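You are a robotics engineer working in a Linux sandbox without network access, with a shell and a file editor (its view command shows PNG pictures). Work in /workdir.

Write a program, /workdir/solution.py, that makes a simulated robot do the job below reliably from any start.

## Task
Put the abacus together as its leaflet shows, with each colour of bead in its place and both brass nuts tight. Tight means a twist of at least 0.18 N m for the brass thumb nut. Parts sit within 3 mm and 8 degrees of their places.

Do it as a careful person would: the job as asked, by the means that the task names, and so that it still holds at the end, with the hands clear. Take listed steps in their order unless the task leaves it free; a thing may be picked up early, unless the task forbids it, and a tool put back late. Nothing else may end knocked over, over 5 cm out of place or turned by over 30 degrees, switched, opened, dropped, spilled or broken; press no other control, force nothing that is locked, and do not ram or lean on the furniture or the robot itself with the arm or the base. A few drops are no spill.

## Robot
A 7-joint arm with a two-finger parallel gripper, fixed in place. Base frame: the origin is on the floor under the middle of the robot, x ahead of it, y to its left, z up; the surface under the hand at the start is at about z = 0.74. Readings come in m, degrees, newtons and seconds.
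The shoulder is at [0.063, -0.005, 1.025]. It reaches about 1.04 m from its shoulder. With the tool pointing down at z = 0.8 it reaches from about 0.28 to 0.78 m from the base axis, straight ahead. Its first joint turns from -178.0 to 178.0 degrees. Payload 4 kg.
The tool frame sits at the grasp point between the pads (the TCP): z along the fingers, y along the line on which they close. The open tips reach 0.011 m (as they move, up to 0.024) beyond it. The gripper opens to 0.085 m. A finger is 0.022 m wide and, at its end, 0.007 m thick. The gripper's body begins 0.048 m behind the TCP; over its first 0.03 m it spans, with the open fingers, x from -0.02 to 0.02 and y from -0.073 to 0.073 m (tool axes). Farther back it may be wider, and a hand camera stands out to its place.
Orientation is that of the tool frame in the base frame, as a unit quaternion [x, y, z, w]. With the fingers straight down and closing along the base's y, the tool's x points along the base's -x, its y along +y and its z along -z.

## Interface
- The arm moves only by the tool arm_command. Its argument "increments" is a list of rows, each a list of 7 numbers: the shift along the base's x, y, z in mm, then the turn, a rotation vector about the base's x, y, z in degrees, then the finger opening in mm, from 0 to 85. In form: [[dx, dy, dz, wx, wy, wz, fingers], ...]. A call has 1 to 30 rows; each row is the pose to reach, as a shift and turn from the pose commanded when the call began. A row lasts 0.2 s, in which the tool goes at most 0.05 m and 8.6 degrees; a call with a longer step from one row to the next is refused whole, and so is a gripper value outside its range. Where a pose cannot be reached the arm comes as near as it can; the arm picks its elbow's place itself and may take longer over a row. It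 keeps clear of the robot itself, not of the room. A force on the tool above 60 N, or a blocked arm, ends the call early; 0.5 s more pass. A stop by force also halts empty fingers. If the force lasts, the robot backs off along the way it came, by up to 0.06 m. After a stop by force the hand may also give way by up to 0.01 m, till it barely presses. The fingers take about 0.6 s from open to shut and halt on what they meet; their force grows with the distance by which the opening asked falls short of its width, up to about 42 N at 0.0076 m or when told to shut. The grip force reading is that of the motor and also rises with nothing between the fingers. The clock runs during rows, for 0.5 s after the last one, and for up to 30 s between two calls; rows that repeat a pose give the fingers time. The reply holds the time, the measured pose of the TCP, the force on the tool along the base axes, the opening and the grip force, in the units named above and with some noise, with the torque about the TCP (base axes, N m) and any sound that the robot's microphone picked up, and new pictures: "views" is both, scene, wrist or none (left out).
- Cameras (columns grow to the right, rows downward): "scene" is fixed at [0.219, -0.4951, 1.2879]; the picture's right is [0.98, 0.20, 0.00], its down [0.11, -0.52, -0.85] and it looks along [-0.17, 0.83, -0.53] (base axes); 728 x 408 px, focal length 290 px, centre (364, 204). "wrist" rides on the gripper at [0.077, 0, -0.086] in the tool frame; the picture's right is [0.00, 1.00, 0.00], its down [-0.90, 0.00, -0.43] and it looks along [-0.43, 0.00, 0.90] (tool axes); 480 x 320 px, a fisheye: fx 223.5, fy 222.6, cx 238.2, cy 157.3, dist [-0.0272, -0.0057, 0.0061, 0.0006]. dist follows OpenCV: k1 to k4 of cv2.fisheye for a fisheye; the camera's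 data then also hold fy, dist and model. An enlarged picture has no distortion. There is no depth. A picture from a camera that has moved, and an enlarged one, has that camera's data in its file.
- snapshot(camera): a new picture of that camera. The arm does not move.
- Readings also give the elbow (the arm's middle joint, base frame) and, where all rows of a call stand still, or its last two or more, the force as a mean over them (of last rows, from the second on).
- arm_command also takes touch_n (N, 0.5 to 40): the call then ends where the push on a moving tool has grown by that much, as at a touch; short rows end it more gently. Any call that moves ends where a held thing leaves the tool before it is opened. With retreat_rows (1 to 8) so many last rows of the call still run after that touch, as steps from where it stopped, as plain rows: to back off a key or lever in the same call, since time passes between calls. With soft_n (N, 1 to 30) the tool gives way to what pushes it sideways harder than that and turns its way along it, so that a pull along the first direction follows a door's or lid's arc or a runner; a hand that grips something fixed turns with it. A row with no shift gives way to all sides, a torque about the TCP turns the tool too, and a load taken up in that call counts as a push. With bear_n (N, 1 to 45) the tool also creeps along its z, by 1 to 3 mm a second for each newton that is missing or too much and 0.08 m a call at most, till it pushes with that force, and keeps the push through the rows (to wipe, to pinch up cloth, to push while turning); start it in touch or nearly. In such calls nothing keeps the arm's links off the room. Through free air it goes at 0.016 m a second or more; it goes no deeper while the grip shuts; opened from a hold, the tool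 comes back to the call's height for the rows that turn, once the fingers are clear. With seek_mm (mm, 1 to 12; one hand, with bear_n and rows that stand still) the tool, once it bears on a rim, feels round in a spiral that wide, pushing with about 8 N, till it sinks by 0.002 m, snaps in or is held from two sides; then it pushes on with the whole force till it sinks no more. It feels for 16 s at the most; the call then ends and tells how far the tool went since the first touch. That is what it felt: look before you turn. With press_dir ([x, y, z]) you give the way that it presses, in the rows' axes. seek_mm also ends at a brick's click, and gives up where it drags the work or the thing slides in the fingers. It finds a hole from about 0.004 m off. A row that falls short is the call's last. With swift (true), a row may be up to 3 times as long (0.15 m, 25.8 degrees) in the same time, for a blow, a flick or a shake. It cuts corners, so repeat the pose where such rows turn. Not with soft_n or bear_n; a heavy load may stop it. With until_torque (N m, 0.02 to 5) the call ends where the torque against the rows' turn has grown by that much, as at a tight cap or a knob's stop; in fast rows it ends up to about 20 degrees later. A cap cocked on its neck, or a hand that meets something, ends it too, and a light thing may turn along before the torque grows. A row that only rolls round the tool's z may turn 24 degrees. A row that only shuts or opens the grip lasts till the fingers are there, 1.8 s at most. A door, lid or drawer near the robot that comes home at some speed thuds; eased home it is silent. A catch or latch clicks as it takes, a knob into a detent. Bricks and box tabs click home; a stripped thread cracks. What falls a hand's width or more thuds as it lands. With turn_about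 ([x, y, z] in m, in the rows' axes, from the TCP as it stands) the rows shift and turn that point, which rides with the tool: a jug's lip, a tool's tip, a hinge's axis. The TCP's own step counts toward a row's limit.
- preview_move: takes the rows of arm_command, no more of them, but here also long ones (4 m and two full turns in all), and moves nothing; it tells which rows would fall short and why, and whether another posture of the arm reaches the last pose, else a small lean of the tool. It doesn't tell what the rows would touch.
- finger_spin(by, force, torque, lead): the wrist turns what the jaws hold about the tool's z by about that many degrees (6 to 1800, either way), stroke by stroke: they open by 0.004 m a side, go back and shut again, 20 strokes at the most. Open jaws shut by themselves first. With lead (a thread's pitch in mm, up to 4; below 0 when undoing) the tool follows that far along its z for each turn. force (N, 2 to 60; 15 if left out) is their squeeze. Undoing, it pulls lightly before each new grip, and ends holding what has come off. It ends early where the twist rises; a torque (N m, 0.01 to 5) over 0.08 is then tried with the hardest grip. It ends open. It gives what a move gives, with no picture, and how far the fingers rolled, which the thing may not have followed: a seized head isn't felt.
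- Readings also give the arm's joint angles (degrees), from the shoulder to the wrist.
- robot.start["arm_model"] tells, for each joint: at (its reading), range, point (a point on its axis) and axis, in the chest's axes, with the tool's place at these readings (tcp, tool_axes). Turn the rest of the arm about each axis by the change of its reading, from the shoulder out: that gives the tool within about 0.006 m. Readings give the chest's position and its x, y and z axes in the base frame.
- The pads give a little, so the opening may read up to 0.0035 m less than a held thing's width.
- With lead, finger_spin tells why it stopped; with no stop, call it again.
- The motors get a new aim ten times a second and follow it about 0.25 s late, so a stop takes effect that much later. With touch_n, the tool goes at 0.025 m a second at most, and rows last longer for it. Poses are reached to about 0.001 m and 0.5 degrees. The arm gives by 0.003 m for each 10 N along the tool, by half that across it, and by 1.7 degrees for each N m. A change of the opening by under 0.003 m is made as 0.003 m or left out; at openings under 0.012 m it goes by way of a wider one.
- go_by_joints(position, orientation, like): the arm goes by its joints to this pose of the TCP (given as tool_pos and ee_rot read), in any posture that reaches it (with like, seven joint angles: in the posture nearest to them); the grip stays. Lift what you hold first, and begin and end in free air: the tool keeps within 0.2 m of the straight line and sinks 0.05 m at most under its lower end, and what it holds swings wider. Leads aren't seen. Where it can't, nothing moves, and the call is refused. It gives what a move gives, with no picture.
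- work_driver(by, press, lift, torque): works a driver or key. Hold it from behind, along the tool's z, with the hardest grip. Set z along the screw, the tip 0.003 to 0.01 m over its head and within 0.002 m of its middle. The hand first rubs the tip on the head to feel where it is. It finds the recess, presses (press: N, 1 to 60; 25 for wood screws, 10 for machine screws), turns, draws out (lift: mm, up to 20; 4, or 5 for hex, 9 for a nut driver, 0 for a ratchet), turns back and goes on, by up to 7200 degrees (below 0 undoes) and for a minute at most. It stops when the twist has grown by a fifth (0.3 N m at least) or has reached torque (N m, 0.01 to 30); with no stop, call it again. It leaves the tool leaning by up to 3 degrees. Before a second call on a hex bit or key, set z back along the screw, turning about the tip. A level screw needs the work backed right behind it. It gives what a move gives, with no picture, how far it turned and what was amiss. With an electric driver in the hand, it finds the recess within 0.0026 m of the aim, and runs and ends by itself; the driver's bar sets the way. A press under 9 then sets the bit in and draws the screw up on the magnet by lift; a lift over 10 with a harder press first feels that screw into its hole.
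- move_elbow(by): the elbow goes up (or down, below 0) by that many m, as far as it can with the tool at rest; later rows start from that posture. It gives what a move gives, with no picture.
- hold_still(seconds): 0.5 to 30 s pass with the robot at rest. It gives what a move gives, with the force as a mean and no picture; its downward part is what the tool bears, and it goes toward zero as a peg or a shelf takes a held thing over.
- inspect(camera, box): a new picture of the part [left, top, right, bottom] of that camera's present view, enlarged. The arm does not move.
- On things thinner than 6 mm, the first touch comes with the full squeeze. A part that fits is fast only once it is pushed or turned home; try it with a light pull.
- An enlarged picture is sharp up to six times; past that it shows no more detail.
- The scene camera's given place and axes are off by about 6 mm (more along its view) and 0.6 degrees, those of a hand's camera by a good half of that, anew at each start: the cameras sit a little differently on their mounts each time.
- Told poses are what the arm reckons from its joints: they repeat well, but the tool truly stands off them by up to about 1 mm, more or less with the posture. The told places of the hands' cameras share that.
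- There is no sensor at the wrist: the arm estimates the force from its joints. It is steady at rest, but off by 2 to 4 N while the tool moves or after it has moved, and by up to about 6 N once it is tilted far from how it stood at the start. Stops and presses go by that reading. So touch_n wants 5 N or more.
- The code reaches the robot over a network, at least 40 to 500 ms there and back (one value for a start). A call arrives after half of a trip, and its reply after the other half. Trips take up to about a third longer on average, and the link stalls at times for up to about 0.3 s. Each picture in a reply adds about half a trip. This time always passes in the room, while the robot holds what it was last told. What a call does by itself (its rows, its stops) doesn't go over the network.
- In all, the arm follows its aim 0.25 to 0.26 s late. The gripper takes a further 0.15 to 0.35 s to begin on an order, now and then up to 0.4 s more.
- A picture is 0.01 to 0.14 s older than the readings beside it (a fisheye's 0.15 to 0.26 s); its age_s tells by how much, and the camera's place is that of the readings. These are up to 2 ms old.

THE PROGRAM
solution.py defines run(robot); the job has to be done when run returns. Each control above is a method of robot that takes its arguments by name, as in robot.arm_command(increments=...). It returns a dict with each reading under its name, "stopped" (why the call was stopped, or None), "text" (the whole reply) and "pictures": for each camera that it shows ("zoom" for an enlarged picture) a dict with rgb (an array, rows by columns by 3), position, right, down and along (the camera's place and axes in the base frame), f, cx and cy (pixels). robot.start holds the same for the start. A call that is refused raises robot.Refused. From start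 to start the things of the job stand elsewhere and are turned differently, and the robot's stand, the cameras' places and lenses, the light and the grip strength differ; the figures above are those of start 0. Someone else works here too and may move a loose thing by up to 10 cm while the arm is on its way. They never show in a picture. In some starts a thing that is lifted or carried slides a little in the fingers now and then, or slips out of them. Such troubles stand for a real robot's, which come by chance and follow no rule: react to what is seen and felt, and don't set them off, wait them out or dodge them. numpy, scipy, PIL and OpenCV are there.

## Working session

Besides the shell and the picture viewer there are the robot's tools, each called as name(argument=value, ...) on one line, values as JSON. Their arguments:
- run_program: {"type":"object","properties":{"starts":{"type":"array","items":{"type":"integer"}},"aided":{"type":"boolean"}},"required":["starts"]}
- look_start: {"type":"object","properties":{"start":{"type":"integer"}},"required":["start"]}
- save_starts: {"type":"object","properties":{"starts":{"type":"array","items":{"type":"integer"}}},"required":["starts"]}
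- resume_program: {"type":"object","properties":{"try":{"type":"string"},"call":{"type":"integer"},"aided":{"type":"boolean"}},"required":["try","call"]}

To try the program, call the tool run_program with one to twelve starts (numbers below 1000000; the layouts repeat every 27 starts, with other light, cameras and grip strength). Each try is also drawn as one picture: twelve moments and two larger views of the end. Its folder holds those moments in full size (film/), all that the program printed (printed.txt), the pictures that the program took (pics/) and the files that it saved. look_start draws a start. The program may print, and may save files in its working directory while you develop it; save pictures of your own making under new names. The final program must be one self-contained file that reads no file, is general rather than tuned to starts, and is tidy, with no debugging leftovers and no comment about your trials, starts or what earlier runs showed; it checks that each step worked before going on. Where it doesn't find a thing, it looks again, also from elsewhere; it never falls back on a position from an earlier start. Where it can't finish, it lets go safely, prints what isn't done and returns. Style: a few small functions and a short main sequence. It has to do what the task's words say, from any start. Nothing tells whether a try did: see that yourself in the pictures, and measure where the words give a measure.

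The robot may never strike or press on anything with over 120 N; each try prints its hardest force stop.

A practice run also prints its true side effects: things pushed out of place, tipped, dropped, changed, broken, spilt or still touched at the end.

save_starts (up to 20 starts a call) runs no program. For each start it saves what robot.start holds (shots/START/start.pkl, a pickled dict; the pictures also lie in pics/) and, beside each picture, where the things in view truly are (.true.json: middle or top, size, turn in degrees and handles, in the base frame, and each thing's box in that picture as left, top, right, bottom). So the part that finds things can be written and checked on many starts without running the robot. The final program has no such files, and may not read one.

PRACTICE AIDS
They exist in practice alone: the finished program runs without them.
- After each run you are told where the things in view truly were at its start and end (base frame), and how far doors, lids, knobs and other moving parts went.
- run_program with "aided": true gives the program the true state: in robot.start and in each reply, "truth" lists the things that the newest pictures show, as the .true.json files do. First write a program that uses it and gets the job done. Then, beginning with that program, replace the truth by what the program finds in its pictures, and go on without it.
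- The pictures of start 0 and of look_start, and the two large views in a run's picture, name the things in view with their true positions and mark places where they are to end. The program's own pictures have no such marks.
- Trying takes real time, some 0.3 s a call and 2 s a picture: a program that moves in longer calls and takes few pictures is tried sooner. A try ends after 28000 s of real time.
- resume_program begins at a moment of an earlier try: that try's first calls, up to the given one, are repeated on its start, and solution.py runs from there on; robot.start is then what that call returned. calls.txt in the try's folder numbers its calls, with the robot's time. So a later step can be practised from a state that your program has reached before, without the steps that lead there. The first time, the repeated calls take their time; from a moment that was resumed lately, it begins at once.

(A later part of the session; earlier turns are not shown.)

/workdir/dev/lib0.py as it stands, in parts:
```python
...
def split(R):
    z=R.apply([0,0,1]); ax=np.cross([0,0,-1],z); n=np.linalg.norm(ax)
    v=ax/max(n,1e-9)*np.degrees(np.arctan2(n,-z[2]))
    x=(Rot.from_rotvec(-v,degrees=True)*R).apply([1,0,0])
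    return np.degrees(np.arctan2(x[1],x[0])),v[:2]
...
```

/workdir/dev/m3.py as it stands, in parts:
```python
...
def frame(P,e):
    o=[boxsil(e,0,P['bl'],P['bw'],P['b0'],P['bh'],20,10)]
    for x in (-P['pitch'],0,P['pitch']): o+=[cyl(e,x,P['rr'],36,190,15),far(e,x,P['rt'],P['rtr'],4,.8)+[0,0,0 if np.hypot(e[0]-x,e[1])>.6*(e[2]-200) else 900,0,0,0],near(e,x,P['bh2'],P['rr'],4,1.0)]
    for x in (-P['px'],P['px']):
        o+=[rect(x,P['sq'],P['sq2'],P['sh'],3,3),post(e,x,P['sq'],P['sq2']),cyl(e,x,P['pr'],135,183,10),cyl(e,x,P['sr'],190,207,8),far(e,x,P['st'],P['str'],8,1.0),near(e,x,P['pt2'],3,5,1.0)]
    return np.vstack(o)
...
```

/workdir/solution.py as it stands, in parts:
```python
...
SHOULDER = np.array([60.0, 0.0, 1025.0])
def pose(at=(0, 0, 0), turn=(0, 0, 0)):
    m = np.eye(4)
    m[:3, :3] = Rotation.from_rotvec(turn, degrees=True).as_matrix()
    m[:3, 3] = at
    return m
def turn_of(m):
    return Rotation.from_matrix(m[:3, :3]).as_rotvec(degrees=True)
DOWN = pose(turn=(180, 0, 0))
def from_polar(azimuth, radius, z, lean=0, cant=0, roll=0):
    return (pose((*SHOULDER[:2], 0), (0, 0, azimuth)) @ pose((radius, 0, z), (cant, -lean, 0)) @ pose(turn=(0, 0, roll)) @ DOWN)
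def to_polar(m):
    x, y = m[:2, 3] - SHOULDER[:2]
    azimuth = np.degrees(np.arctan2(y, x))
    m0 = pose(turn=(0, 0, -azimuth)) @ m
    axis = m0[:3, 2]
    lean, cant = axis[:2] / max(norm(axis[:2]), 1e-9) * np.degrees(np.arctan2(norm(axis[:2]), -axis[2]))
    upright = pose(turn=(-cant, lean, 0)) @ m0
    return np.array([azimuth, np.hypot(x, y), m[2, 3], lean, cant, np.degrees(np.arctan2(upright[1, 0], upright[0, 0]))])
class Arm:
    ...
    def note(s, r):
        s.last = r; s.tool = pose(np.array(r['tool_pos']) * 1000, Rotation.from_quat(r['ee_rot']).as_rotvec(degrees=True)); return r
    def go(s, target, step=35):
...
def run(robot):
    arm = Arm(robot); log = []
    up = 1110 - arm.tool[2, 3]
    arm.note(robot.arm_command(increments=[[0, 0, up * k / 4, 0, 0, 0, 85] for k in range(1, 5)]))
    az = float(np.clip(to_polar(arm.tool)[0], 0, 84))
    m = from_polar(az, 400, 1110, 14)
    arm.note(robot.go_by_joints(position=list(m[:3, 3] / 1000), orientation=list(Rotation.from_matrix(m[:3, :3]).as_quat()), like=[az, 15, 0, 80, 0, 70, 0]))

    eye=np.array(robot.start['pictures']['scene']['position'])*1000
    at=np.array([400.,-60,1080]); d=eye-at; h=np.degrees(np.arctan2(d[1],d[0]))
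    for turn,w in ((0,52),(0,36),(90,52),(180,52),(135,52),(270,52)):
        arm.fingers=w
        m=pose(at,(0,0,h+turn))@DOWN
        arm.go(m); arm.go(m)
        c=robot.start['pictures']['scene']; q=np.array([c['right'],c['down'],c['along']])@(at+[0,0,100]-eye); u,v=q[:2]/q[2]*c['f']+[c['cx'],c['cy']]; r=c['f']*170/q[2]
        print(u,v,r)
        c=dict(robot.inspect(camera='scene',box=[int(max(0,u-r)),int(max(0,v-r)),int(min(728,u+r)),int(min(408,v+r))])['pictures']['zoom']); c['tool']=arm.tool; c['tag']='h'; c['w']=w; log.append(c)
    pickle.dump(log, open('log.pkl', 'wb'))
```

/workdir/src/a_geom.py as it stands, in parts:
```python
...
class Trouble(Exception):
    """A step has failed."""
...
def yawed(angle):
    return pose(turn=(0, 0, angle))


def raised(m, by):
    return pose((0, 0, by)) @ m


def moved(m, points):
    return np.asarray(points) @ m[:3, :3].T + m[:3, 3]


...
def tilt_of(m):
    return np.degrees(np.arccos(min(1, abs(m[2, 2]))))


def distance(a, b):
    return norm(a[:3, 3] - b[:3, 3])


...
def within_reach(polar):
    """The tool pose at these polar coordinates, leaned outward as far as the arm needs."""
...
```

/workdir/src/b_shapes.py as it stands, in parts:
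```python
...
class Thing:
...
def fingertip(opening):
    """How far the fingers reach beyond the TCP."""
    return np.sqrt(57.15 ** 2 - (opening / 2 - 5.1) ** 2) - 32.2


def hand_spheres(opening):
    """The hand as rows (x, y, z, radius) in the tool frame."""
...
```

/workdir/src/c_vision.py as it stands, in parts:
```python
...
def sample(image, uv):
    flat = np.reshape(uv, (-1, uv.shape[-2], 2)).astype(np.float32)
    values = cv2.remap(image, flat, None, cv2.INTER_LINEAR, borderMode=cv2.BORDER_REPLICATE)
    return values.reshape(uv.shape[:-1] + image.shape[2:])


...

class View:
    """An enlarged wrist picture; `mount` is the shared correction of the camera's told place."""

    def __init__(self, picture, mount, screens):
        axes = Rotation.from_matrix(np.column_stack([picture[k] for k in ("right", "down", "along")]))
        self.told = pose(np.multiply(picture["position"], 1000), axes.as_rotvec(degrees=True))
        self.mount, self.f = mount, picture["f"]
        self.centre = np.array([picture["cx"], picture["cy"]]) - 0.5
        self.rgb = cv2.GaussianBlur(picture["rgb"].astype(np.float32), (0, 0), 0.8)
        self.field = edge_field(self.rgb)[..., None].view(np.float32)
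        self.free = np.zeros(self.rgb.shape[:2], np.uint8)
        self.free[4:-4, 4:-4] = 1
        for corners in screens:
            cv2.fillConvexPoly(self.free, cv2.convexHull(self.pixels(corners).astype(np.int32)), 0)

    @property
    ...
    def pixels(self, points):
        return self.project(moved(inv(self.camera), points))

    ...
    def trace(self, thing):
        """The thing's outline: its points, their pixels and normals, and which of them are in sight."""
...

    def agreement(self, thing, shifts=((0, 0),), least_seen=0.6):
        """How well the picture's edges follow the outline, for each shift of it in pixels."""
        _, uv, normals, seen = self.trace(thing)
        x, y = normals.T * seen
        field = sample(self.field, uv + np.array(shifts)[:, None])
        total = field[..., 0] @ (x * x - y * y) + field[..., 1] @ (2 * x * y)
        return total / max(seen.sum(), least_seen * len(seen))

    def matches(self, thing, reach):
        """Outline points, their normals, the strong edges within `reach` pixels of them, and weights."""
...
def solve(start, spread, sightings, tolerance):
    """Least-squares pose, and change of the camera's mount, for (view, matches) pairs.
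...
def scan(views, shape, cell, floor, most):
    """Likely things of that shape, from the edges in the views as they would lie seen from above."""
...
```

View /workdir/tmp/a.png

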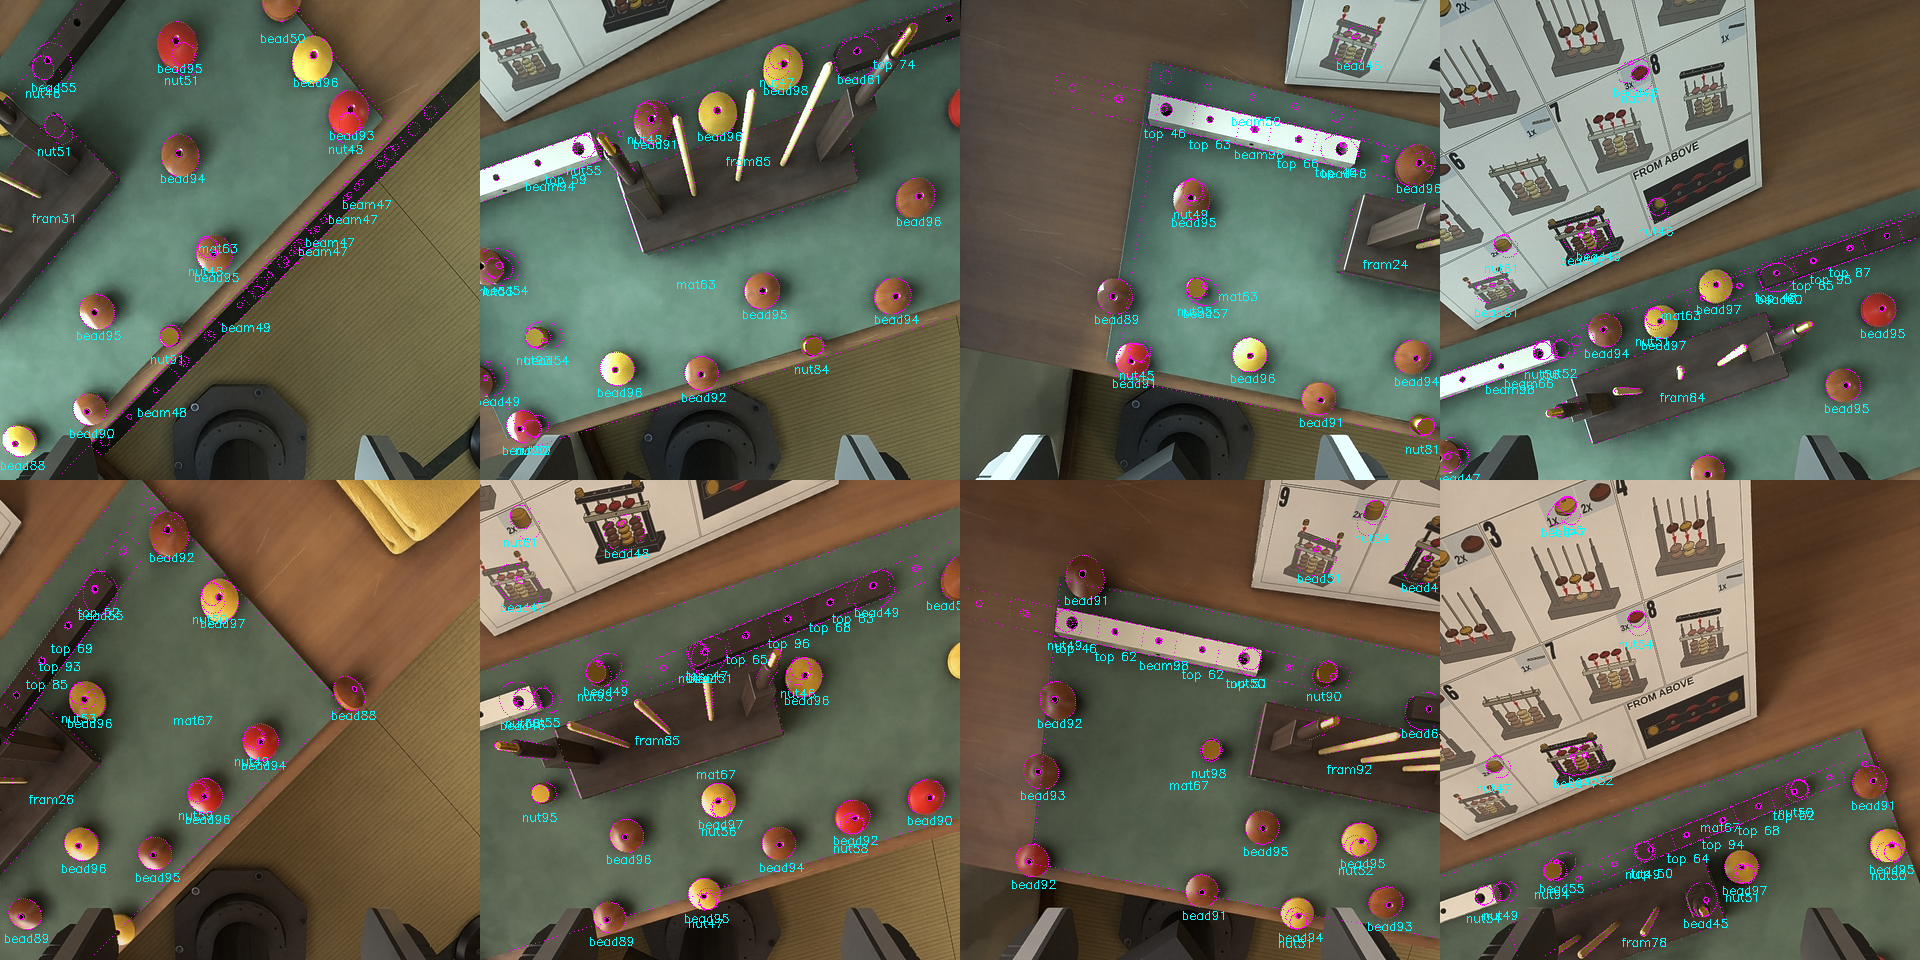

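```bash
cd /workdir && python3 - <<'E'
s=open('src/c_vision.py').read()
s=s.replace('''class View:
''','''def camera_pose(picture):
    axes = Rotation.from_matrix(np.column_stack([picture[k] for k in ("right", "down", "along")]))
    return pose(np.multiply(picture["position"], 1000), axes.as_rotvec(degrees=True))


class View:
''')
s=s.replace('''        axes = Rotation.from_matrix(np.column_stack([picture[k] for k in ("right", "down", "along")]))
        self.told = pose(np.multiply(picture["position"], 1000), axes.as_rotvec(degrees=True))
        self.mount, self.f = mount, picture["f"]
''','''        self.told, self.mount, self.f = camera_pose(picture), mount, picture["f"]
''')
s=s.replace('''shifts=((0, 0),), least_seen=0.6):''','''shifts=((0, 0),)):''').replace('least_seen * len(seen)','0.4 * len(seen)')
s+='''def colour_of(view, bead):
    ring = np.vstack([arc((1, 0, 0), 0, z, radius, 24)[:, :3] for z, radius in ((8, 9), (6, 13), (4, 17))])
    red, green, blue = sample(view.rgb, view.pixels(moved(bead.pose, ring))).T
    vivid = (red + 5) / (blue + 5) >= np.median((red + 5) / (blue + 5))
    hue = np.median(((green - blue) / np.maximum(red - blue, 1))[vivid])
    return "red" if hue < 0.15 else "brown" if hue < 0.55 else "yellow"


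def tilts(angle):
    return [np.eye(4)] + [pose(turn=angle * yawed(way)[:3, 0]) for way in range(0, 360, 45)]


def spot(view):
    """The parts that lie in plain sight."""
    parts = [measure(view, t, (5, 5, 8, 8, 8, 0), 4, tilts(28)) for t in scan([view], BEAD, 2, 0.45, 20)]
    parts += [measure(view, t, (5, 5, 5, 3, 3, 0), 4) for t in scan([view], NUT, 2, 0.55, 8)]
    parts += [measure(view, replace(t, shape=shape), (5, 5, 4, 0.5, 1, 2), 6)
              for t in scan([view], TOP_BAR, 2, 0.4, 8) for shape in (BEAM, TOP_BAR)]
    parts = [t for t in parts if t.score * view.trace(t)[3].mean() > 0.72]
    return [replace(t, colour=colour_of(view, t)) if t.shape is BEAD else t for t in parts]


'''
open('src/c_vision.py','w').write(s)
E
cat > src/d_plan.py <<'E'
# ---------------------------------------------------------------- room for the hand
# A solid is (pose of its middle, half sizes, is_round): a box or an upright cylinder.

def solid_of(thing):
    return thing.pose, thing.shape.half, thing.shape.is_round


def gap(solid, points):
    """Distance from the solid to each point, negative inside."""
    at, half, is_round = solid
    local = abs(moved(inv(at), points))
    beyond = local - half
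    if is_round:
        beyond = np.stack([norm(local[..., :2], axis=-1) - half[0], beyond[..., 2]], axis=-1)
    return norm(np.maximum(beyond, 0), axis=-1) + np.minimum(beyond.max(-1), 0)


def clearance(tools, opening, solids):
    """For each tool pose, the least distance between the hand or forearm and the solids."""
    tools, spheres = np.array(tools), hand_spheres(opening)
    hand = np.einsum("nij,kj->nki", tools[:, :3, :3], spheres[:, :3]) + tools[:, None, :3, 3]
    forearm = hand[:, -1:] + (SHOULDER - hand[:, -1:]) * np.linspace(0.06, 0.4, 6)[:, None]
    centres, radii = np.hstack([hand, forearm]), np.r_[spheres[:, 3], [48] * 6]
    return np.min([(gap(solid, centres) - radii).min(1) for solid in solids], axis=0)


def awkwardness(tools, opening, solids):
    """A cost for each tool pose that grows as the hand gets cramped or the arm nears its limits."""
    rolls = np.array([abs(to_polar(tool)[5]) for tool in tools])
    stretch = np.array([norm(moved(tool, (0, 0, -WRIST)) - SHOULDER) for tool in tools])
    room = clearance(tools, opening, solids)
    cost = 8 * np.exp(-np.maximum(room, 0) / 5) - 2 * np.minimum(room, 0) + 0.3 * (rolls / 90) ** 2
    return np.where((rolls > 155) | (stretch > REACH) | (stretch < 280), np.inf, cost)


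def holds(shape):
    """Ways to grip a part across its y axis, as (cost, tool pose in the part's frame)."""
    slides = (0,) if shape.is_round else range(-75, 76, 15)
    offsets = (-5, 0, 5) if shape is BEAD else (0,)
    for pitch, slide, offset, short in product(range(-30, 41, 10), slides, offsets, (0, 1.5, 3, 4.5)):
        depth = shape.half[2] - 2.5 - short - fingertip(2 * shape.half[1])
        cost = abs(pitch) / 15 + abs(slide) / 25 + abs(offset) / 10 + short * 0.4
        cost += 6 * (shape is NUT and pitch != 0)
        yield cost, pose((slide, 0, 0), (0, -pitch, 0)) @ DOWN @ pose((offset, 0, depth))


def distinct(things):
    """The things without those that overlap an earlier one."""
    kept = []
    for thing in things:
        if all(min(gap(solid_of(thing), k.pose[:3, 3]), gap(solid_of(k), thing.pose[:3, 3])) > 8 for k in kept):
            kept.append(thing)
    return kept


E
cat > src/e_arm.py <<'E'
# ---------------------------------------------------------------- the arm

class Arm:
    def __init__(self, robot):
        self.robot, self.fingers, self.mount = robot, 85, np.eye(4)
        self.held = None    # the part between the fingers, with its pose in the tool frame
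        self.note(robot.start)
        self.lens = robot.snapshot(camera="wrist")["pictures"]["wrist"]
        self.eye = inv(self.tool) @ camera_pose(self.lens)

    def note(self, reply):
        turn = Rotation.from_quat(reply["ee_rot"]).as_rotvec(degrees=True)
        self.tool = pose(np.multiply(reply["tool_pos"], 1000), turn)
        self.opening = reply["opening"] * 1000
        return reply

    def follow(self, path, **options):
        """Goes through the poses; False if something stopped the arm."""
        for first in range(0, len(path), 30):
            rows = [[*(m - self.tool)[:3, 3], *turn_of(m @ inv(self.tool)), self.fingers]
                    for m in path[first:first + 30]]
            if self.note(self.robot.arm_command(increments=np.array(rows).tolist(), **options))["stopped"]:
                return False
        return True

    def go(self, *targets, step=35, **options):
        """Goes from target to target, curving round the arm's base; False if something stopped the arm."""
        path = [self.tool]
        for target in targets:
            a, b = to_polar(path[-1]), to_polar(target)
            swing, out, up, lean, cant, roll = b - a
            length = norm([np.radians(swing) * max(a[1], b[1]), out, up])
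            angle = abs(swing + roll) + 0.5 * abs(swing) + np.hypot(lean, cant)
            path += [from_polar(*p) for p in np.linspace(a, b, int(max(length / step, angle / 7.5)) + 2)[1:]]
        return self.follow(path[1:] + path[-1:], **options)

    def feel(self, target, force=8):
        """Goes slowly to the target; False if it met something on the way."""
        return self.go(target, step=4, touch_n=force)

    def travel(self, target):
        """Goes to the target at a height that clears everything on the desk."""
        ends = [to_polar(m) for m in (self.tool, target) if m[2, 3] < TRAVEL_Z - 5]
        if not self.go(*[within_reach([*p[:2], TRAVEL_Z, *p[3:]]) for p in ends], target):
            raise Trouble("the arm was stopped on its way")

    def rise(self):
        polar = to_polar(self.tool)
        if polar[2] < TRAVEL_Z - 5:
            self.go(within_reach([*polar[:2], TRAVEL_Z, *polar[3:]]))

    def settle(self, target):
        """Comes down on the target anew until it is met closely; the motors ignore small corrections."""
        for _ in range(6):
            self.go(raised(target, 5) @ yawed(1.5), target)
            if norm((target - self.tool)[:2, 3]) < 0.4 and norm(turn_of(target @ inv(self.tool))) < 0.25:
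                return

    def unfold(self):
        """Rises and takes up a plain posture: elbow up, camera outside."""
        self.follow([raised(self.tool, z) for z in np.linspace(0, SURVEY_Z - self.tool[2, 3], 10)[1:]])
        azimuth = float(np.clip(to_polar(self.tool)[0], 0, 70))
        target = from_polar(azimuth, 400, SURVEY_Z, 14)
        self.note(self.robot.go_by_joints(position=(target[:3, 3] / 1000).tolist(),
                                          orientation=Rotation.from_matrix(target[:3, :3]).as_quat().tolist(),
                                          like=[azimuth, 15, 0, 80, 0, 70, 0]))

    def grip(self, opening):
        self.fingers, self.held = opening, None
        self.follow([self.tool] * 3)

    def inspect(self, centre, half):
        """A view of a square of the wrist picture, without what the fingers and their load hide."""
        half = int(np.clip(half, 36, 128))
        u, v = np.clip(centre, half, np.array(self.lens["rgb"].shape[1::-1]) - half).astype(int).tolist()
        picture = self.robot.inspect(camera="wrist", box=[u - half, v - half, u + half, v + half])
        y, tip = self.opening / 2, fingertip(self.opening)
        profile = (y, tip), (y + 9, tip), (y + 32, tip - 45), (70, -60), (10, -60)
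        fingers = [moved(self.tool, [(x, side * y, z) for x in (-12, 12) for y, z in profile]) for side in (-1, 1)]
        return View(picture["pictures"]["zoom"], self.mount, fingers)

    def look(self, at, radius):
        """A view of the surroundings of a pose."""
        ray = (inv(self.tool @ self.eye) @ at)[:3, 3]
        angle = np.arctan2(norm(ray[:2]), ray[2]) * ray[:2] / norm(ray[:2])
        f, cx, cy = (self.lens[k] for k in ("f", "cx", "cy"))
        return self.inspect(f * angle + (cx, cy), f * np.arctan(radius / norm(ray)))

    def look_ahead(self):
        return self.inspect((self.lens["cx"], 0), 110)

    def overlook(self, at, roll=0, lean=14, z=TRAVEL_Z):
        """Goes to where a pose shows in the free part of the picture."""
        tool = from_polar(*to_polar(at)[:2], z, lean, 0, roll)
        camera = tool @ self.eye
        ray = camera[:3, :3] @ (0, -0.2, 1)
        hit = camera[:3, 3] + ray * (at[2, 3] - camera[2, 3]) / ray[2]
        polar = to_polar(pose(at[:3, 3] - hit) @ tool)
        polar[1] = np.clip(polar[1], 320, 820)
        self.travel(within_reach(polar))

    def check_load(self):
        """Measures how the held part sits between the fingers."""
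        shape = self.held.shape
        if abs(self.opening - 2 * shape.half[1]) < 4:
            guess = replace(self.held, pose=self.tool @ self.held.pose)
            view = self.look(guess.pose, 36) if shape.is_round else self.inspect((self.lens["cx"], 0), 128)
            pads = pose(moved(inv(self.held.pose), (0, 0, fingertip(self.opening) - 6)))
            pivots = [pads @ pose(turn=(0, a, 0)) @ inv(pads) for a in (range(-30, 31, 10) if shape.is_round else range(-12, 13))]
            found = measure(view, guess, (4, 2, 3, 2, 8, 0 if shape.is_round else 1), 7, pivots)
            if found.score > 0.55:
                self.held = replace(found, pose=inv(self.tool) @ found.pose)
                return
        raise Trouble(f"the {shape.name} is not in the fingers")


E
cat > src/f_task.py <<'E'
# ---------------------------------------------------------------- what lies on the desk

# Where the hand stands for a survey: azimuth, radius and lean.
STATIONS = [(72, 400, 14), (48, 400, 14), (24, 400, 14), (0, 400, 14),
            (0, 550, 28), (20, 550, 28), (40, 550, 28), (58, 520, 25)]


class Desk:
    def __init__(self, arm):
        self.arm, self.surveys = arm, 0
        self.mat = self.frame = None
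        self.loose = []     # parts that lie about
        self.fitted = []    # parts on the frame, with their poses in its coordinates

    def survey(self):
        """Looks over the whole desk, from other places each time."""
        shift = [(0, 0, 0), (-11, 70, -4), (6, -50, 0), (-5, 130, 0)][self.surveys % 4]
        self.surveys += 1
        views = []
        for azimuth, radius, lean in np.add(STATIONS, shift):
            self.arm.travel(within_reach([azimuth, radius, SURVEY_Z, lean, 0, 0]))
            views.append(self.arm.look_ahead())
        return views

    def explore(self):
        """Finds the mat, the frame and the parts, and calibrates the camera on the frame."""
        views = self.find_frame()
        for roll in (135, 45, -45, -135):
            self.arm.overlook(raised(self.frame.pose, 160), roll, lean=0, z=TRAVEL_Z + 15)
            views.append(self.arm.look_ahead())
        sights = [(view, measure(view, self.frame, (5, 5, 3, 0.5, 0.5, 2), 10)) for view in views]
        sightings = [(view, view.matches(frame, 2)) for view, frame in sights if frame.score > 0.65]
        for tolerance in (8, 2, 0.7):
            spread = (5, 5, 0, 0, 0, 2, 3, 3, 3, 0.4, 0.4, 0.4)
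            self.frame.pose, change = solve(self.frame.pose, spread, sightings, tolerance)
            self.arm.mount[:] = self.arm.mount @ change
        self.find_mat(views)
        self.take_stock(views)

    def find_mat(self, views):
        mats = scan(views, MAT, 3.5, 0.3, 1)
        if not mats:
            raise Trouble("the mat is not to be seen")
        self.mat = mats[0]
        if moved(inv(self.mat.pose), SHOULDER)[1] > 0:
            self.mat.pose = self.mat.pose @ yawed(180)
        for reach in (5, 3):
            sightings = [(view, view.matches(self.mat, reach)) for view in views]
            self.mat.pose, _ = solve(self.mat.pose, (5, 5, 0, 0, 0, 1), sightings, reach / 2)

    def frame_shape(self):
        filled = max([BASE_TOP] + [t.pose[2, 3] + t.shape.half[2] for t in self.fitted if t.shape is not NUT])
        return replace(FRAME, outline=partial(frame_outline, filled=filled))

    def find_frame(self):
        """Surveys the desk until the frame is found; returns the views."""
        for _ in range(3):
            views = self.survey()
            found = [measure(view, guess, (5, 5, 0, 0, 0, 2), 8)
                     for guess in scan(views, self.frame_shape(), 3, 0.3, 4)
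                     for view in views if view.trace(guess)[3].mean() > 0.8]
            best = max(found, key=lambda t: t.score, default=None)
            if best and best.score > 0.6:
                self.frame = best
                return views
        raise Trouble("the frame is not to be seen")

    def track_frame(self, view):
        """Measures the frame anew; False if it is not about where it was."""
        found = measure(view, replace(self.frame, shape=self.frame_shape()), (3, 3, 0, 0, 0, 1), 4)
        if found.score > 0.5:
            self.frame = found
        return found.score > 0.5

    def take_stock(self, views):
        """Adds the loose parts that the views show to the known ones, and returns them."""
        def is_loose(part):
            x, y, z = moved(inv(self.frame.pose), part.pose[:3, 3])
            on_a_rod = min(np.hypot(x - rod, y) for rod in RODS) < 18
            return not on_a_rod and -12 < z < 55 and gap(solid_of(self.mat), part.pose[:3, 3]) < 200

        seen = distinct(sorted(filter(is_loose, (t for view in views for t in spot(view))), key=lambda t: -t.score))
        self.loose = distinct(seen + self.loose)
        return seen

    def find(self, shape, colour):
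        """A loose part of that kind, as seen just now from right above it."""
        def nearest(parts, at):
            alike = [t for t in parts if t.shape is shape and t.colour == colour]
            return min(alike, key=lambda t: distance(t.pose, at) + 1000 * (t.score < 0.8), default=None)

        last_survey = self.surveys + 3
        while (guess := nearest(self.loose, self.frame.pose)) or self.surveys < last_survey:
            if not guess:
                self.take_stock(self.survey())
                continue
            self.loose.remove(guess)
            self.arm.overlook(guess.pose)
            part = nearest(self.take_stock([self.arm.look(guess.pose, 160)]), guess.pose)
            if part:
                return part
        raise Trouble("no such part is to be seen")

    def frame_solids(self):
        solids = [(np.eye(4), FRAME.half, False)] + [solid_of(part) for part in self.fitted]
        solids += [(pose((x, 0, 0)), (3, 3, ROD_TOP), True) for x in RODS]
        for x in STUDS:
            solids += [(pose((x, 0, 0)), *size) for size in
                       (((10, 11, LEDGE), False), ((6, 6, POST_TOP), True), ((3, 3, STUD_TOP), True))]
        return [(self.frame.pose @ at, *size) for at, *size in solids]

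    def obstacles(self, part):
        """What the hand has to avoid at a part; behind the mat that is the slope of the leaflet."""
        foot = max(MAT.half[1], moved(inv(self.mat.pose), part.pose[:3, 3])[1] + 30)
        leaflet = self.mat.pose @ pose((0, foot, 0), (-30, 0, 0)) @ pose((0, 100, 0)), (600, 100, 300), False
        others = [solid_of(t) for t in self.loose if 15 < distance(t.pose, part.pose) < 260]
        return self.frame_solids() + [leaflet] + others

    def plan_grip(self, part, failed):
        """The best (heading, hold) for the part: the tool then stands at part.pose @ yawed(heading) @ hold."""
        width = 2 * part.shape.half[1]
        headings = range(0, 360, 15 if part.shape.is_round else 180)
        options = [(cost, heading, hold) for cost, hold in holds(part.shape) for heading in headings]
        tools = np.array([part.pose @ yawed(heading) @ hold for _, heading, hold in options])
        ground = [(pose((0, 0, TABLE - 50)), (2000, 2000, 50), False),
                  (raised(self.mat.pose, -20), np.add(MAT.half, (1, 1, 20)), False)]
        above_ground = clearance(tools, width + PLAY, ground) > 1.2 + fingertip(width) - fingertip(width + PLAY)
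        costs = awkwardness(tools, width + PLAY, self.obstacles(part)) + [option[0] for option in options]
        for tool in failed:
            costs += 3 * (distance(tool, part.pose) < 40) * (abs(tools[:, :3, 1] @ tool[:3, 1]) > 0.9)
        best = np.where(above_ground, costs, np.inf).argmin()
        if not above_ground[best] or np.isinf(costs[best]):
            raise Trouble(f"the {part.shape.name} is out of reach")
        return options[best][1:]


# ---------------------------------------------------------------- the steps

PLAY = 11    # how much wider than a part the fingers open


def levelled(m):
    """The pose without its tilt, if that is slight."""
    if tilt_of(m) > 5:
        return m
    return pose(m[:3, 3], (0, 0, np.degrees(np.arctan2(m[1, 0], m[0, 0]))))


def pick_up(desk, shape, colour, failed):
    arm, width = desk.arm, 2 * shape.half[1]
    arm.fingers = width + PLAY
    part = desk.find(shape, colour)
    part.pose = levelled(part.pose)
    heading, hold = desk.plan_grip(part, failed)
    part.pose = part.pose @ yawed(heading)
    arm.travel(part.pose @ raised(hold, 35))
    view = arm.look(part.pose, 40) if shape.is_round else arm.inspect((arm.lens["cx"], 0), 128)
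    seen = measure(view, part, (3, 3, 2, 3, 3, 0) if shape.is_round else (3, 3, 2, 0.5, 1, 1), 5)
    if seen.score < 0.65:
        raise Trouble(f"the {shape.name} has moved")
    seen.pose = levelled(seen.pose)
    target = seen.pose @ hold
    failed.append(target)
    arm.go(seen.pose @ raised(hold, 22))
    if not arm.feel(target) and distance(arm.tool, target) > 2:
        raise Trouble("the fingers met something")
    arm.grip(0)
    if abs(arm.opening - width) > 3:
        arm.grip(width + PLAY)
        raise Trouble(f"the fingers missed the {shape.name}")
    arm.held = replace(seen, pose=inv(hold))
    desk.loose.remove(part)
    arm.go(raised(arm.tool, 30), step=15)


def lookout(desk, tool, side=1):
    """A pose near a tool pose over the row from which the camera sees the rods past the fingers."""
    inward = np.sign(moved(inv(desk.frame.pose), SHOULDER)[1]) * desk.frame.pose[:3, 1]
    ahead = np.cross((0, 0, 1), tool[:3, 1])
    return within_reach(to_polar(pose(side * 55 * inward - 35 * ahead + (0, 0, TRAVEL_Z - tool[2, 3])) @ tool))


def line_up(desk, x, height):
    """Brings the held part over the row; returns its place there in the frame's coordinates."""
    arm, shape = desk.arm, desk.arm.held.shape
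    for _ in range(3):
        places = [pose((x, 0, height), (0, 0, spin)) for spin in (0, 180)]
        tools = [desk.frame.pose @ place @ inv(arm.held.pose) for place in places]
        best = awkwardness(tools, arm.opening, desk.frame_solids()).argmin()
        arm.travel(lookout(desk, tools[best]))
        view = arm.look_ahead()
        corners = list(product(*[(-h, h) for h in shape.half]))
        view.hide(moved(arm.tool @ arm.held.pose, corners))
        if desk.track_frame(view):
            arm.go(raised(desk.frame.pose @ places[best] @ inv(arm.held.pose), 20))
            arm.check_load()
            target = desk.frame.pose @ places[best] @ inv(arm.held.pose)
            arm.go(target) if shape is BEAD else arm.settle(target)
            return places[best]
        desk.find_frame()
    raise Trouble("the frame does not stay where it is")


def slide_on(desk, x, seat):
    """Threads the held bead or bar, guides it down as far as the hand can follow, and lets go."""
    arm, shape = desk.arm, desk.arm.held.shape
    entry = (ROD_TOP if shape is BEAD else STUD_TOP) + shape.half[2] + 4
    opening = 2 * shape.half[1] + PLAY
    for _ in range(5):
        line_up(desk, x, entry)
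        start = arm.tool
        depths = np.arange(0, entry - seat, 1.0)
        free = clearance([raised(start, -d) for d in depths], opening, desk.frame_solids()) > 3
        depth = depths[np.cumprod(free).sum() - 1]
        arm.feel(raised(start, -depth))
        arm.check_load()
        place = inv(desk.frame.pose) @ arm.tool @ arm.held.pose
        if place[2, 3] < ROD_TOP - 2 and tilt_of(place) < (15 if shape is BEAD else 3):
            arm.grip(opening)
            arm.go(raised(start, 10), step=20)
            return
        arm.go(raised(start, 20), step=8)
    raise Trouble(f"the {shape.name} does not go on")


def screw_on(desk, x, seat):
    """Sets the held nut on its stud and turns it until it is tight."""
    arm = desk.arm
    line_up(desk, x, STUD_TOP + NUT.half[2] + 4)
    arm.go(raised(arm.tool, -8), step=1.2, touch_n=6)
    for _ in range(6):
        reply = arm.note(arm.robot.finger_spin(by=1080, force=15, torque=NUT_TORQUE, lead=1.0))
        if "rose to the torque" in reply["text"]:
            break
    arm.grip(2 * NUT.half[1] + PLAY)
    arm.follow([raised(arm.tool, z) for z in (10, 25, 45)])


def is_fitted(desk, part):
    """Whether a part is seen at its place on the frame."""
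    arm, over = desk.arm, desk.arm.tool
    for side in (1, -1):
        expected = replace(part, pose=desk.frame.pose @ part.pose)
        tool = min((expected.pose @ yawed(spin) @ DOWN for spin in (0, 180)), key=lambda m: abs(to_polar(m)[5]))
        arm.travel(lookout(desk, tool, side))
        view = arm.look(expected.pose, 50) if part.shape.is_round else arm.look_ahead()
        found = measure(view, expected, (2, 2, 6, 2, 2, 0 if part.shape.is_round else 1), 3, [pose((0, 0, z)) for z in (0, -20, 20)])
        if found.score > 0.5 and distance(found.pose, expected.pose) < 8:
            return True
    return False


def install(desk, shape, colour, x, seat):
    """Puts one part in its place, starting over if it is missed, moved or lost on the way."""
    part, failed = Thing(shape, pose((x, 0, seat)), colour=colour), []
    for _ in range(6):
        try:
            pick_up(desk, shape, colour, failed)
            (screw_on if shape is NUT else slide_on)(desk, x, seat)
        except Trouble as trouble:
            print(f"Trying again: {trouble}.")
        if is_fitted(desk, part):
            desk.fitted.append(part)
            return
    raise Trouble("it did not get to its place")


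def leaflet():
    """The parts in the order of assembly: shape, colour, place along the row and height of the middle."""
    parts = [(BEAD, colour, x, BASE_TOP + 10 + 20 * layer)
             for layer in range(4) for colour, x in zip(("brown", "yellow", "brown"), RODS)]
    parts.append((BEAM, "", 0, LEDGE + 8))
    parts += [(BEAD, "red", x, LEDGE + 26) for x in RODS]
    parts.append((TOP_BAR, "", 0, POST_TOP + 8))
    return parts + [(NUT, "", x, POST_TOP + 24) for x in STUDS]


def run(robot):
    arm = Arm(robot)
    desk, to_do = Desk(arm), leaflet()
    try:
        arm.unfold()
        desk.explore()
        while to_do:
            install(desk, *to_do[0])
            to_do.pop(0)
        print("The abacus is together and both nuts are tight.")
    except (Trouble, robot.Refused) as trouble:
        print(f"Stopped: {trouble}. Not fitted:", ", ".join(f"{p[1]} {p[0].name}".strip() for p in to_do))
    arm.rise()
E
python3 - <<'E'
s=open('/workdir/src/c_vision.py').read()
s=s.replace('''        for corners in screens:
            cv2.fillConvexPoly(self.free, cv2.convexHull(self.pixels(corners).astype(np.int32)), 0)
''','''
    def hide(self, corners):
        cv2.fillConvexPoly(self.free, cv2.convexHull(self.pixels(corners).astype(np.int32)), 0)
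''').replace('picture, mount, screens)','picture, mount)')
open('/workdir/src/c_vision.py','w').write(s)
s=open('/workdir/src/e_arm.py').read()
s=s.replace('''        fingers = [moved(self.tool, [(x, side * y, z) for x in (-12, 12) for y, z in profile]) for side in (-1, 1)]
        return View(picture["pictures"]["zoom"], self.mount, fingers)
''','''        for side in (-1, 1):
            view.hide(moved(self.tool, [(x, side * y, z) for x in (-12, 12) for y, z in profile]))
        return view
''').replace('''        picture = self.robot.inspect(camera="wrist", box=[u - half, v - half, u + half, v + half])
''','''        reply = self.robot.inspect(camera="wrist", box=[u - half, v - half, u + half, v + half])
        view = View(reply["pictures"]["zoom"], self.mount)
''')
open('/workdir/src/e_arm.py','w').write(s)
E
cat > dev/debug.py <<'E'


# ======== DEBUG HOOKS (development only)
import pickle, sys, time, os
np.set_printoptions(suppress=True, precision=1, linewidth=220)
_V, _M, _F = [], [], open('dbg.txt', 'w')
def _p(*a): print(*a, file=_F, flush=True)
_print = print
def print(*a, **k):
    if 'file' not in k: _print('!!', *a, file=_F, flush=True)
    _print(*a, **k)
def _s(m): return f'{m[:3,3]} {turn_of(m).round(2).tolist()}'
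_vi = View.__init__
def _vinit(self, picture, mount):
    _vi(self, picture, mount); self.n = len(_V)
    d = {k: v for k, v in picture.items() if k != 'rgb'}; d['png'] = cv2.imencode('.png', picture['rgb'])[1]; d['free'] = self.free; d['tool'] = _A[0].tool; d['opening'] = _A[0].opening
    _V.append(d)
View.__init__ = _vinit
_A, _D = [], []
_ai = Arm.__init__
def _ainit(self, robot): _A.append(self); _ai(self, robot)
Arm.__init__ = _ainit
_di = Desk.__init__
def _dinit(self, arm): _D.append(self); _di(self, arm)
Desk.__init__ = _dinit
_me = measure
def measure(view, thing, *a, **k):
    r = _me(view, thing, *a, **k); f = sys._getframe(1)
    while f.f_code.co_name.startswith('<'): f = f.f_back
    who = f.f_code.co_name
    _M.append((view.n, who, r.shape.name, getattr(r.shape.outline, 'keywords', {}), thing.pose, r.pose, r.score))
    if who != 'spot':
        extra = ''
        if who == 'check_load': extra = f' inhand {_s(inv(_A[0].tool @ DOWN) @ r.pose)} onframe {(inv(_D[0].frame.pose) @ r.pose)[:3,3]}'
        _p(f'  v{view.n} {who} {r.shape.name} {r.score:.2f} d {_s(inv(thing.pose) @ r.pose)}{extra}')
    return r
_no = Arm.note
def _note(self, r):
    _no(self, r); f = sys._getframe(1); chain = []
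    while f and f.f_code.co_name not in ('run', 'install', '_install'): chain.append(f.f_code.co_name); f = f.f_back
    ex = [l for l in r['text'].split('\n') if l.split(':')[0] not in ('clock','tool_pos','ee_rot','force','wrist_torque','opening','gripper_force','joint angles','elbow','chest position','chest axes') and not l.startswith(('joints allow', 'mean force'))]
    err = ''
    path = sys._getframe(1).f_locals.get('path')
    if path: err = f'err {(self.tool - path[-1])[:3,3]} {norm(turn_of(self.tool @ inv(path[-1]))):.2f}'
    _p(f"    . {r['clock']:.0f} {'<'.join(chain[1:4])} {to_polar(self.tool)} {err} op {self.opening:.1f} F {r['force']} q {np.round(r['joint angles']).astype(int).tolist()}", *(['##', r['stopped'], ex] if ex or r['stopped'] else []))
    return r
Arm.note = _note
_pg = Desk.plan_grip
def _plan(self, part, *a):
    r = _pg(self, part, *a); t = part.pose @ yawed(r[0]) @ r[1]
    _p(f'  plan {part.colour} {part.shape.name} {part.pose[:3,3]} tilt {tilt_of(part.pose):.0f} sc {part.score:.2f} hold {r[1][:3,3]} pitch {tilt_of(r[1]):.0f} polar {to_polar(t)} room {clearance([t], 2*part.shape.half[1]+PLAY, self.obstacles(part))}')
    return r
Desk.plan_grip = _plan
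_ex = Desk.explore
def _explore(self):
    _ex(self); _p('mount', _s(self.arm.mount), 'frame', _s(self.frame.pose), 'mat', _s(self.mat.pose))
    for t in self.loose: _p(f'  stock {t.colour} {t.shape.name} {t.pose[:3,3]} tilt {tilt_of(t.pose):.0f} {t.score:.2f}')
Desk.explore = _explore
_in = install
def install(desk, *a):
    _p('INSTALL', a[0].name, *a[1:]); _in(desk, *a)
_run = run
def run(robot):
    t0 = time.time()
    try: _run(robot)
    finally:
        for d in _V: d['free'] = cv2.imencode('.png', d['free'])[1]
        pickle.dump(dict(views=_V, meas=_M, mount=_A[0].mount, frame=_D[0].frame and _D[0].frame.pose, mat=_D[0].mat and _D[0].mat.pose), open('dbg.pkl', 'wb'))
        _p('real', time.time() - t0, 'cpu', time.process_time())
E
cat > build.sh <<'E'
cd /workdir; cat src/[a-z]_*.py > final.py
if [ "$1" = final ]; then cp final.py solution.py; else cat final.py "$@" dev/debug.py > solution.py; fi
python3 -c "import ast;ast.parse(open('/workdir/solution.py').read())"
E
sh build.sh; df -h /workdir | tail -1
```

```text
/dev/vda        252G  1.6G   80G   2% /
```

run_program(starts=[0])

```text
start 0: the program ran to its end; ended at 274 s after 141 calls; force stops 0; side effects: ab bead is still touched; picture: runs/011_start0/film.png
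truly, at the start (base frame, m): abacus frame middle [0.514, 0.322, 0.854], turned -45.0 degrees; brown bead middle [0.289, 0.384, 0.759], turned 99.0 degrees; yellow bead middle [0.619, -0.063, 0.759], turned -48.0 degrees; brown bead middle [0.525, 0.111, 0.759], turned 64.0 degrees; brown bead middle [0.351, 0.423, 0.759], turned -131.0 degrees; yellow bead middle [0.312, 0.502, 0.759], turned 87.0 degrees; brown bead middle [0.377, 0.18, 0.759], turned 121.0 degrees; brown bead middle [0.3, 0.252, 0.759], turned -35.0 degrees; yellow bead middle [0.507, 0.045, 0.759], turned 18.0 degrees; brown bead middle [0.667, 0.161, 0.759], turned 153.0 degrees; brown bead middle [0.24, 0.435, 0.759], turned -21.0 degrees; yellow bead middle [0.818, 0.24, 0.75], turned 79.0 degrees; brown bead middle [0.43, 0.595, 0.759], turned -37.0 degrees; red bead middle [0.684, 0.036, 0.759], turned 119.0 degrees; red bead middle [0.174, 0.375, 0.759], turned 81.0 degrees; red bead middle [0.724, 0.105, 0.759], turned -62.0 degrees
truly, at the end (base frame, m): abacus frame middle [0.514, 0.321, 0.854], turned -45.0 degrees; brown bead middle [0.563, 0.351, 1.024], turned -51.0 degrees; yellow bead middle [0.619, -0.063, 0.759], turned -48.0 degrees; brown bead middle [0.653, 0.346, 0.759], turned -20.0 degrees; brown bead middle [0.62, 0.414, 0.759], turned 38.0 degrees; yellow bead middle [0.312, 0.502, 0.759], turned 87.0 degrees; brown bead middle [0.554, 0.31, 0.79], turned -107.0 degrees; brown bead middle [0.512, 0.369, 0.79], turned -105.0 degrees; yellow bead middle [0.507, 0.045, 0.759], turned 18.0 degrees; brown bead middle [0.49, 0.316, 0.79], turned 83.0 degrees; brown bead middle [0.239, 0.435, 0.759], turned -21.0 degrees; yellow bead middle [0.818, 0.24, 0.75], turned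 79.0 degrees; brown bead middle [0.43, 0.595, 0.759], turned -37.0 degrees; red bead middle [0.684, 0.036, 0.759], turned 119.0 degrees; red bead middle [0.174, 0.375, 0.759], turned 81.0 degrees; red bead middle [0.724, 0.105, 0.759], turned -62.0 degrees
Trying again: the bead is not in the fingers.
Trying again: the bead is not in the fingers.
Trying again: the bead is not in the fingers.
Trying again: the bead is not in the fingers.
Trying again: the bead is not in the fingers.
Trying again: the bead is not in the fingers.
Stopped: it did not get to its place. Not fitted: brown bead, yellow bead, brown bead, brown bead, yellow bead, brown bead, brown bead, yellow bead, brown bead, brown bead, yellow bead, brown bead, beam, red bead, red bead, red bead, top bar, nut, nut
```

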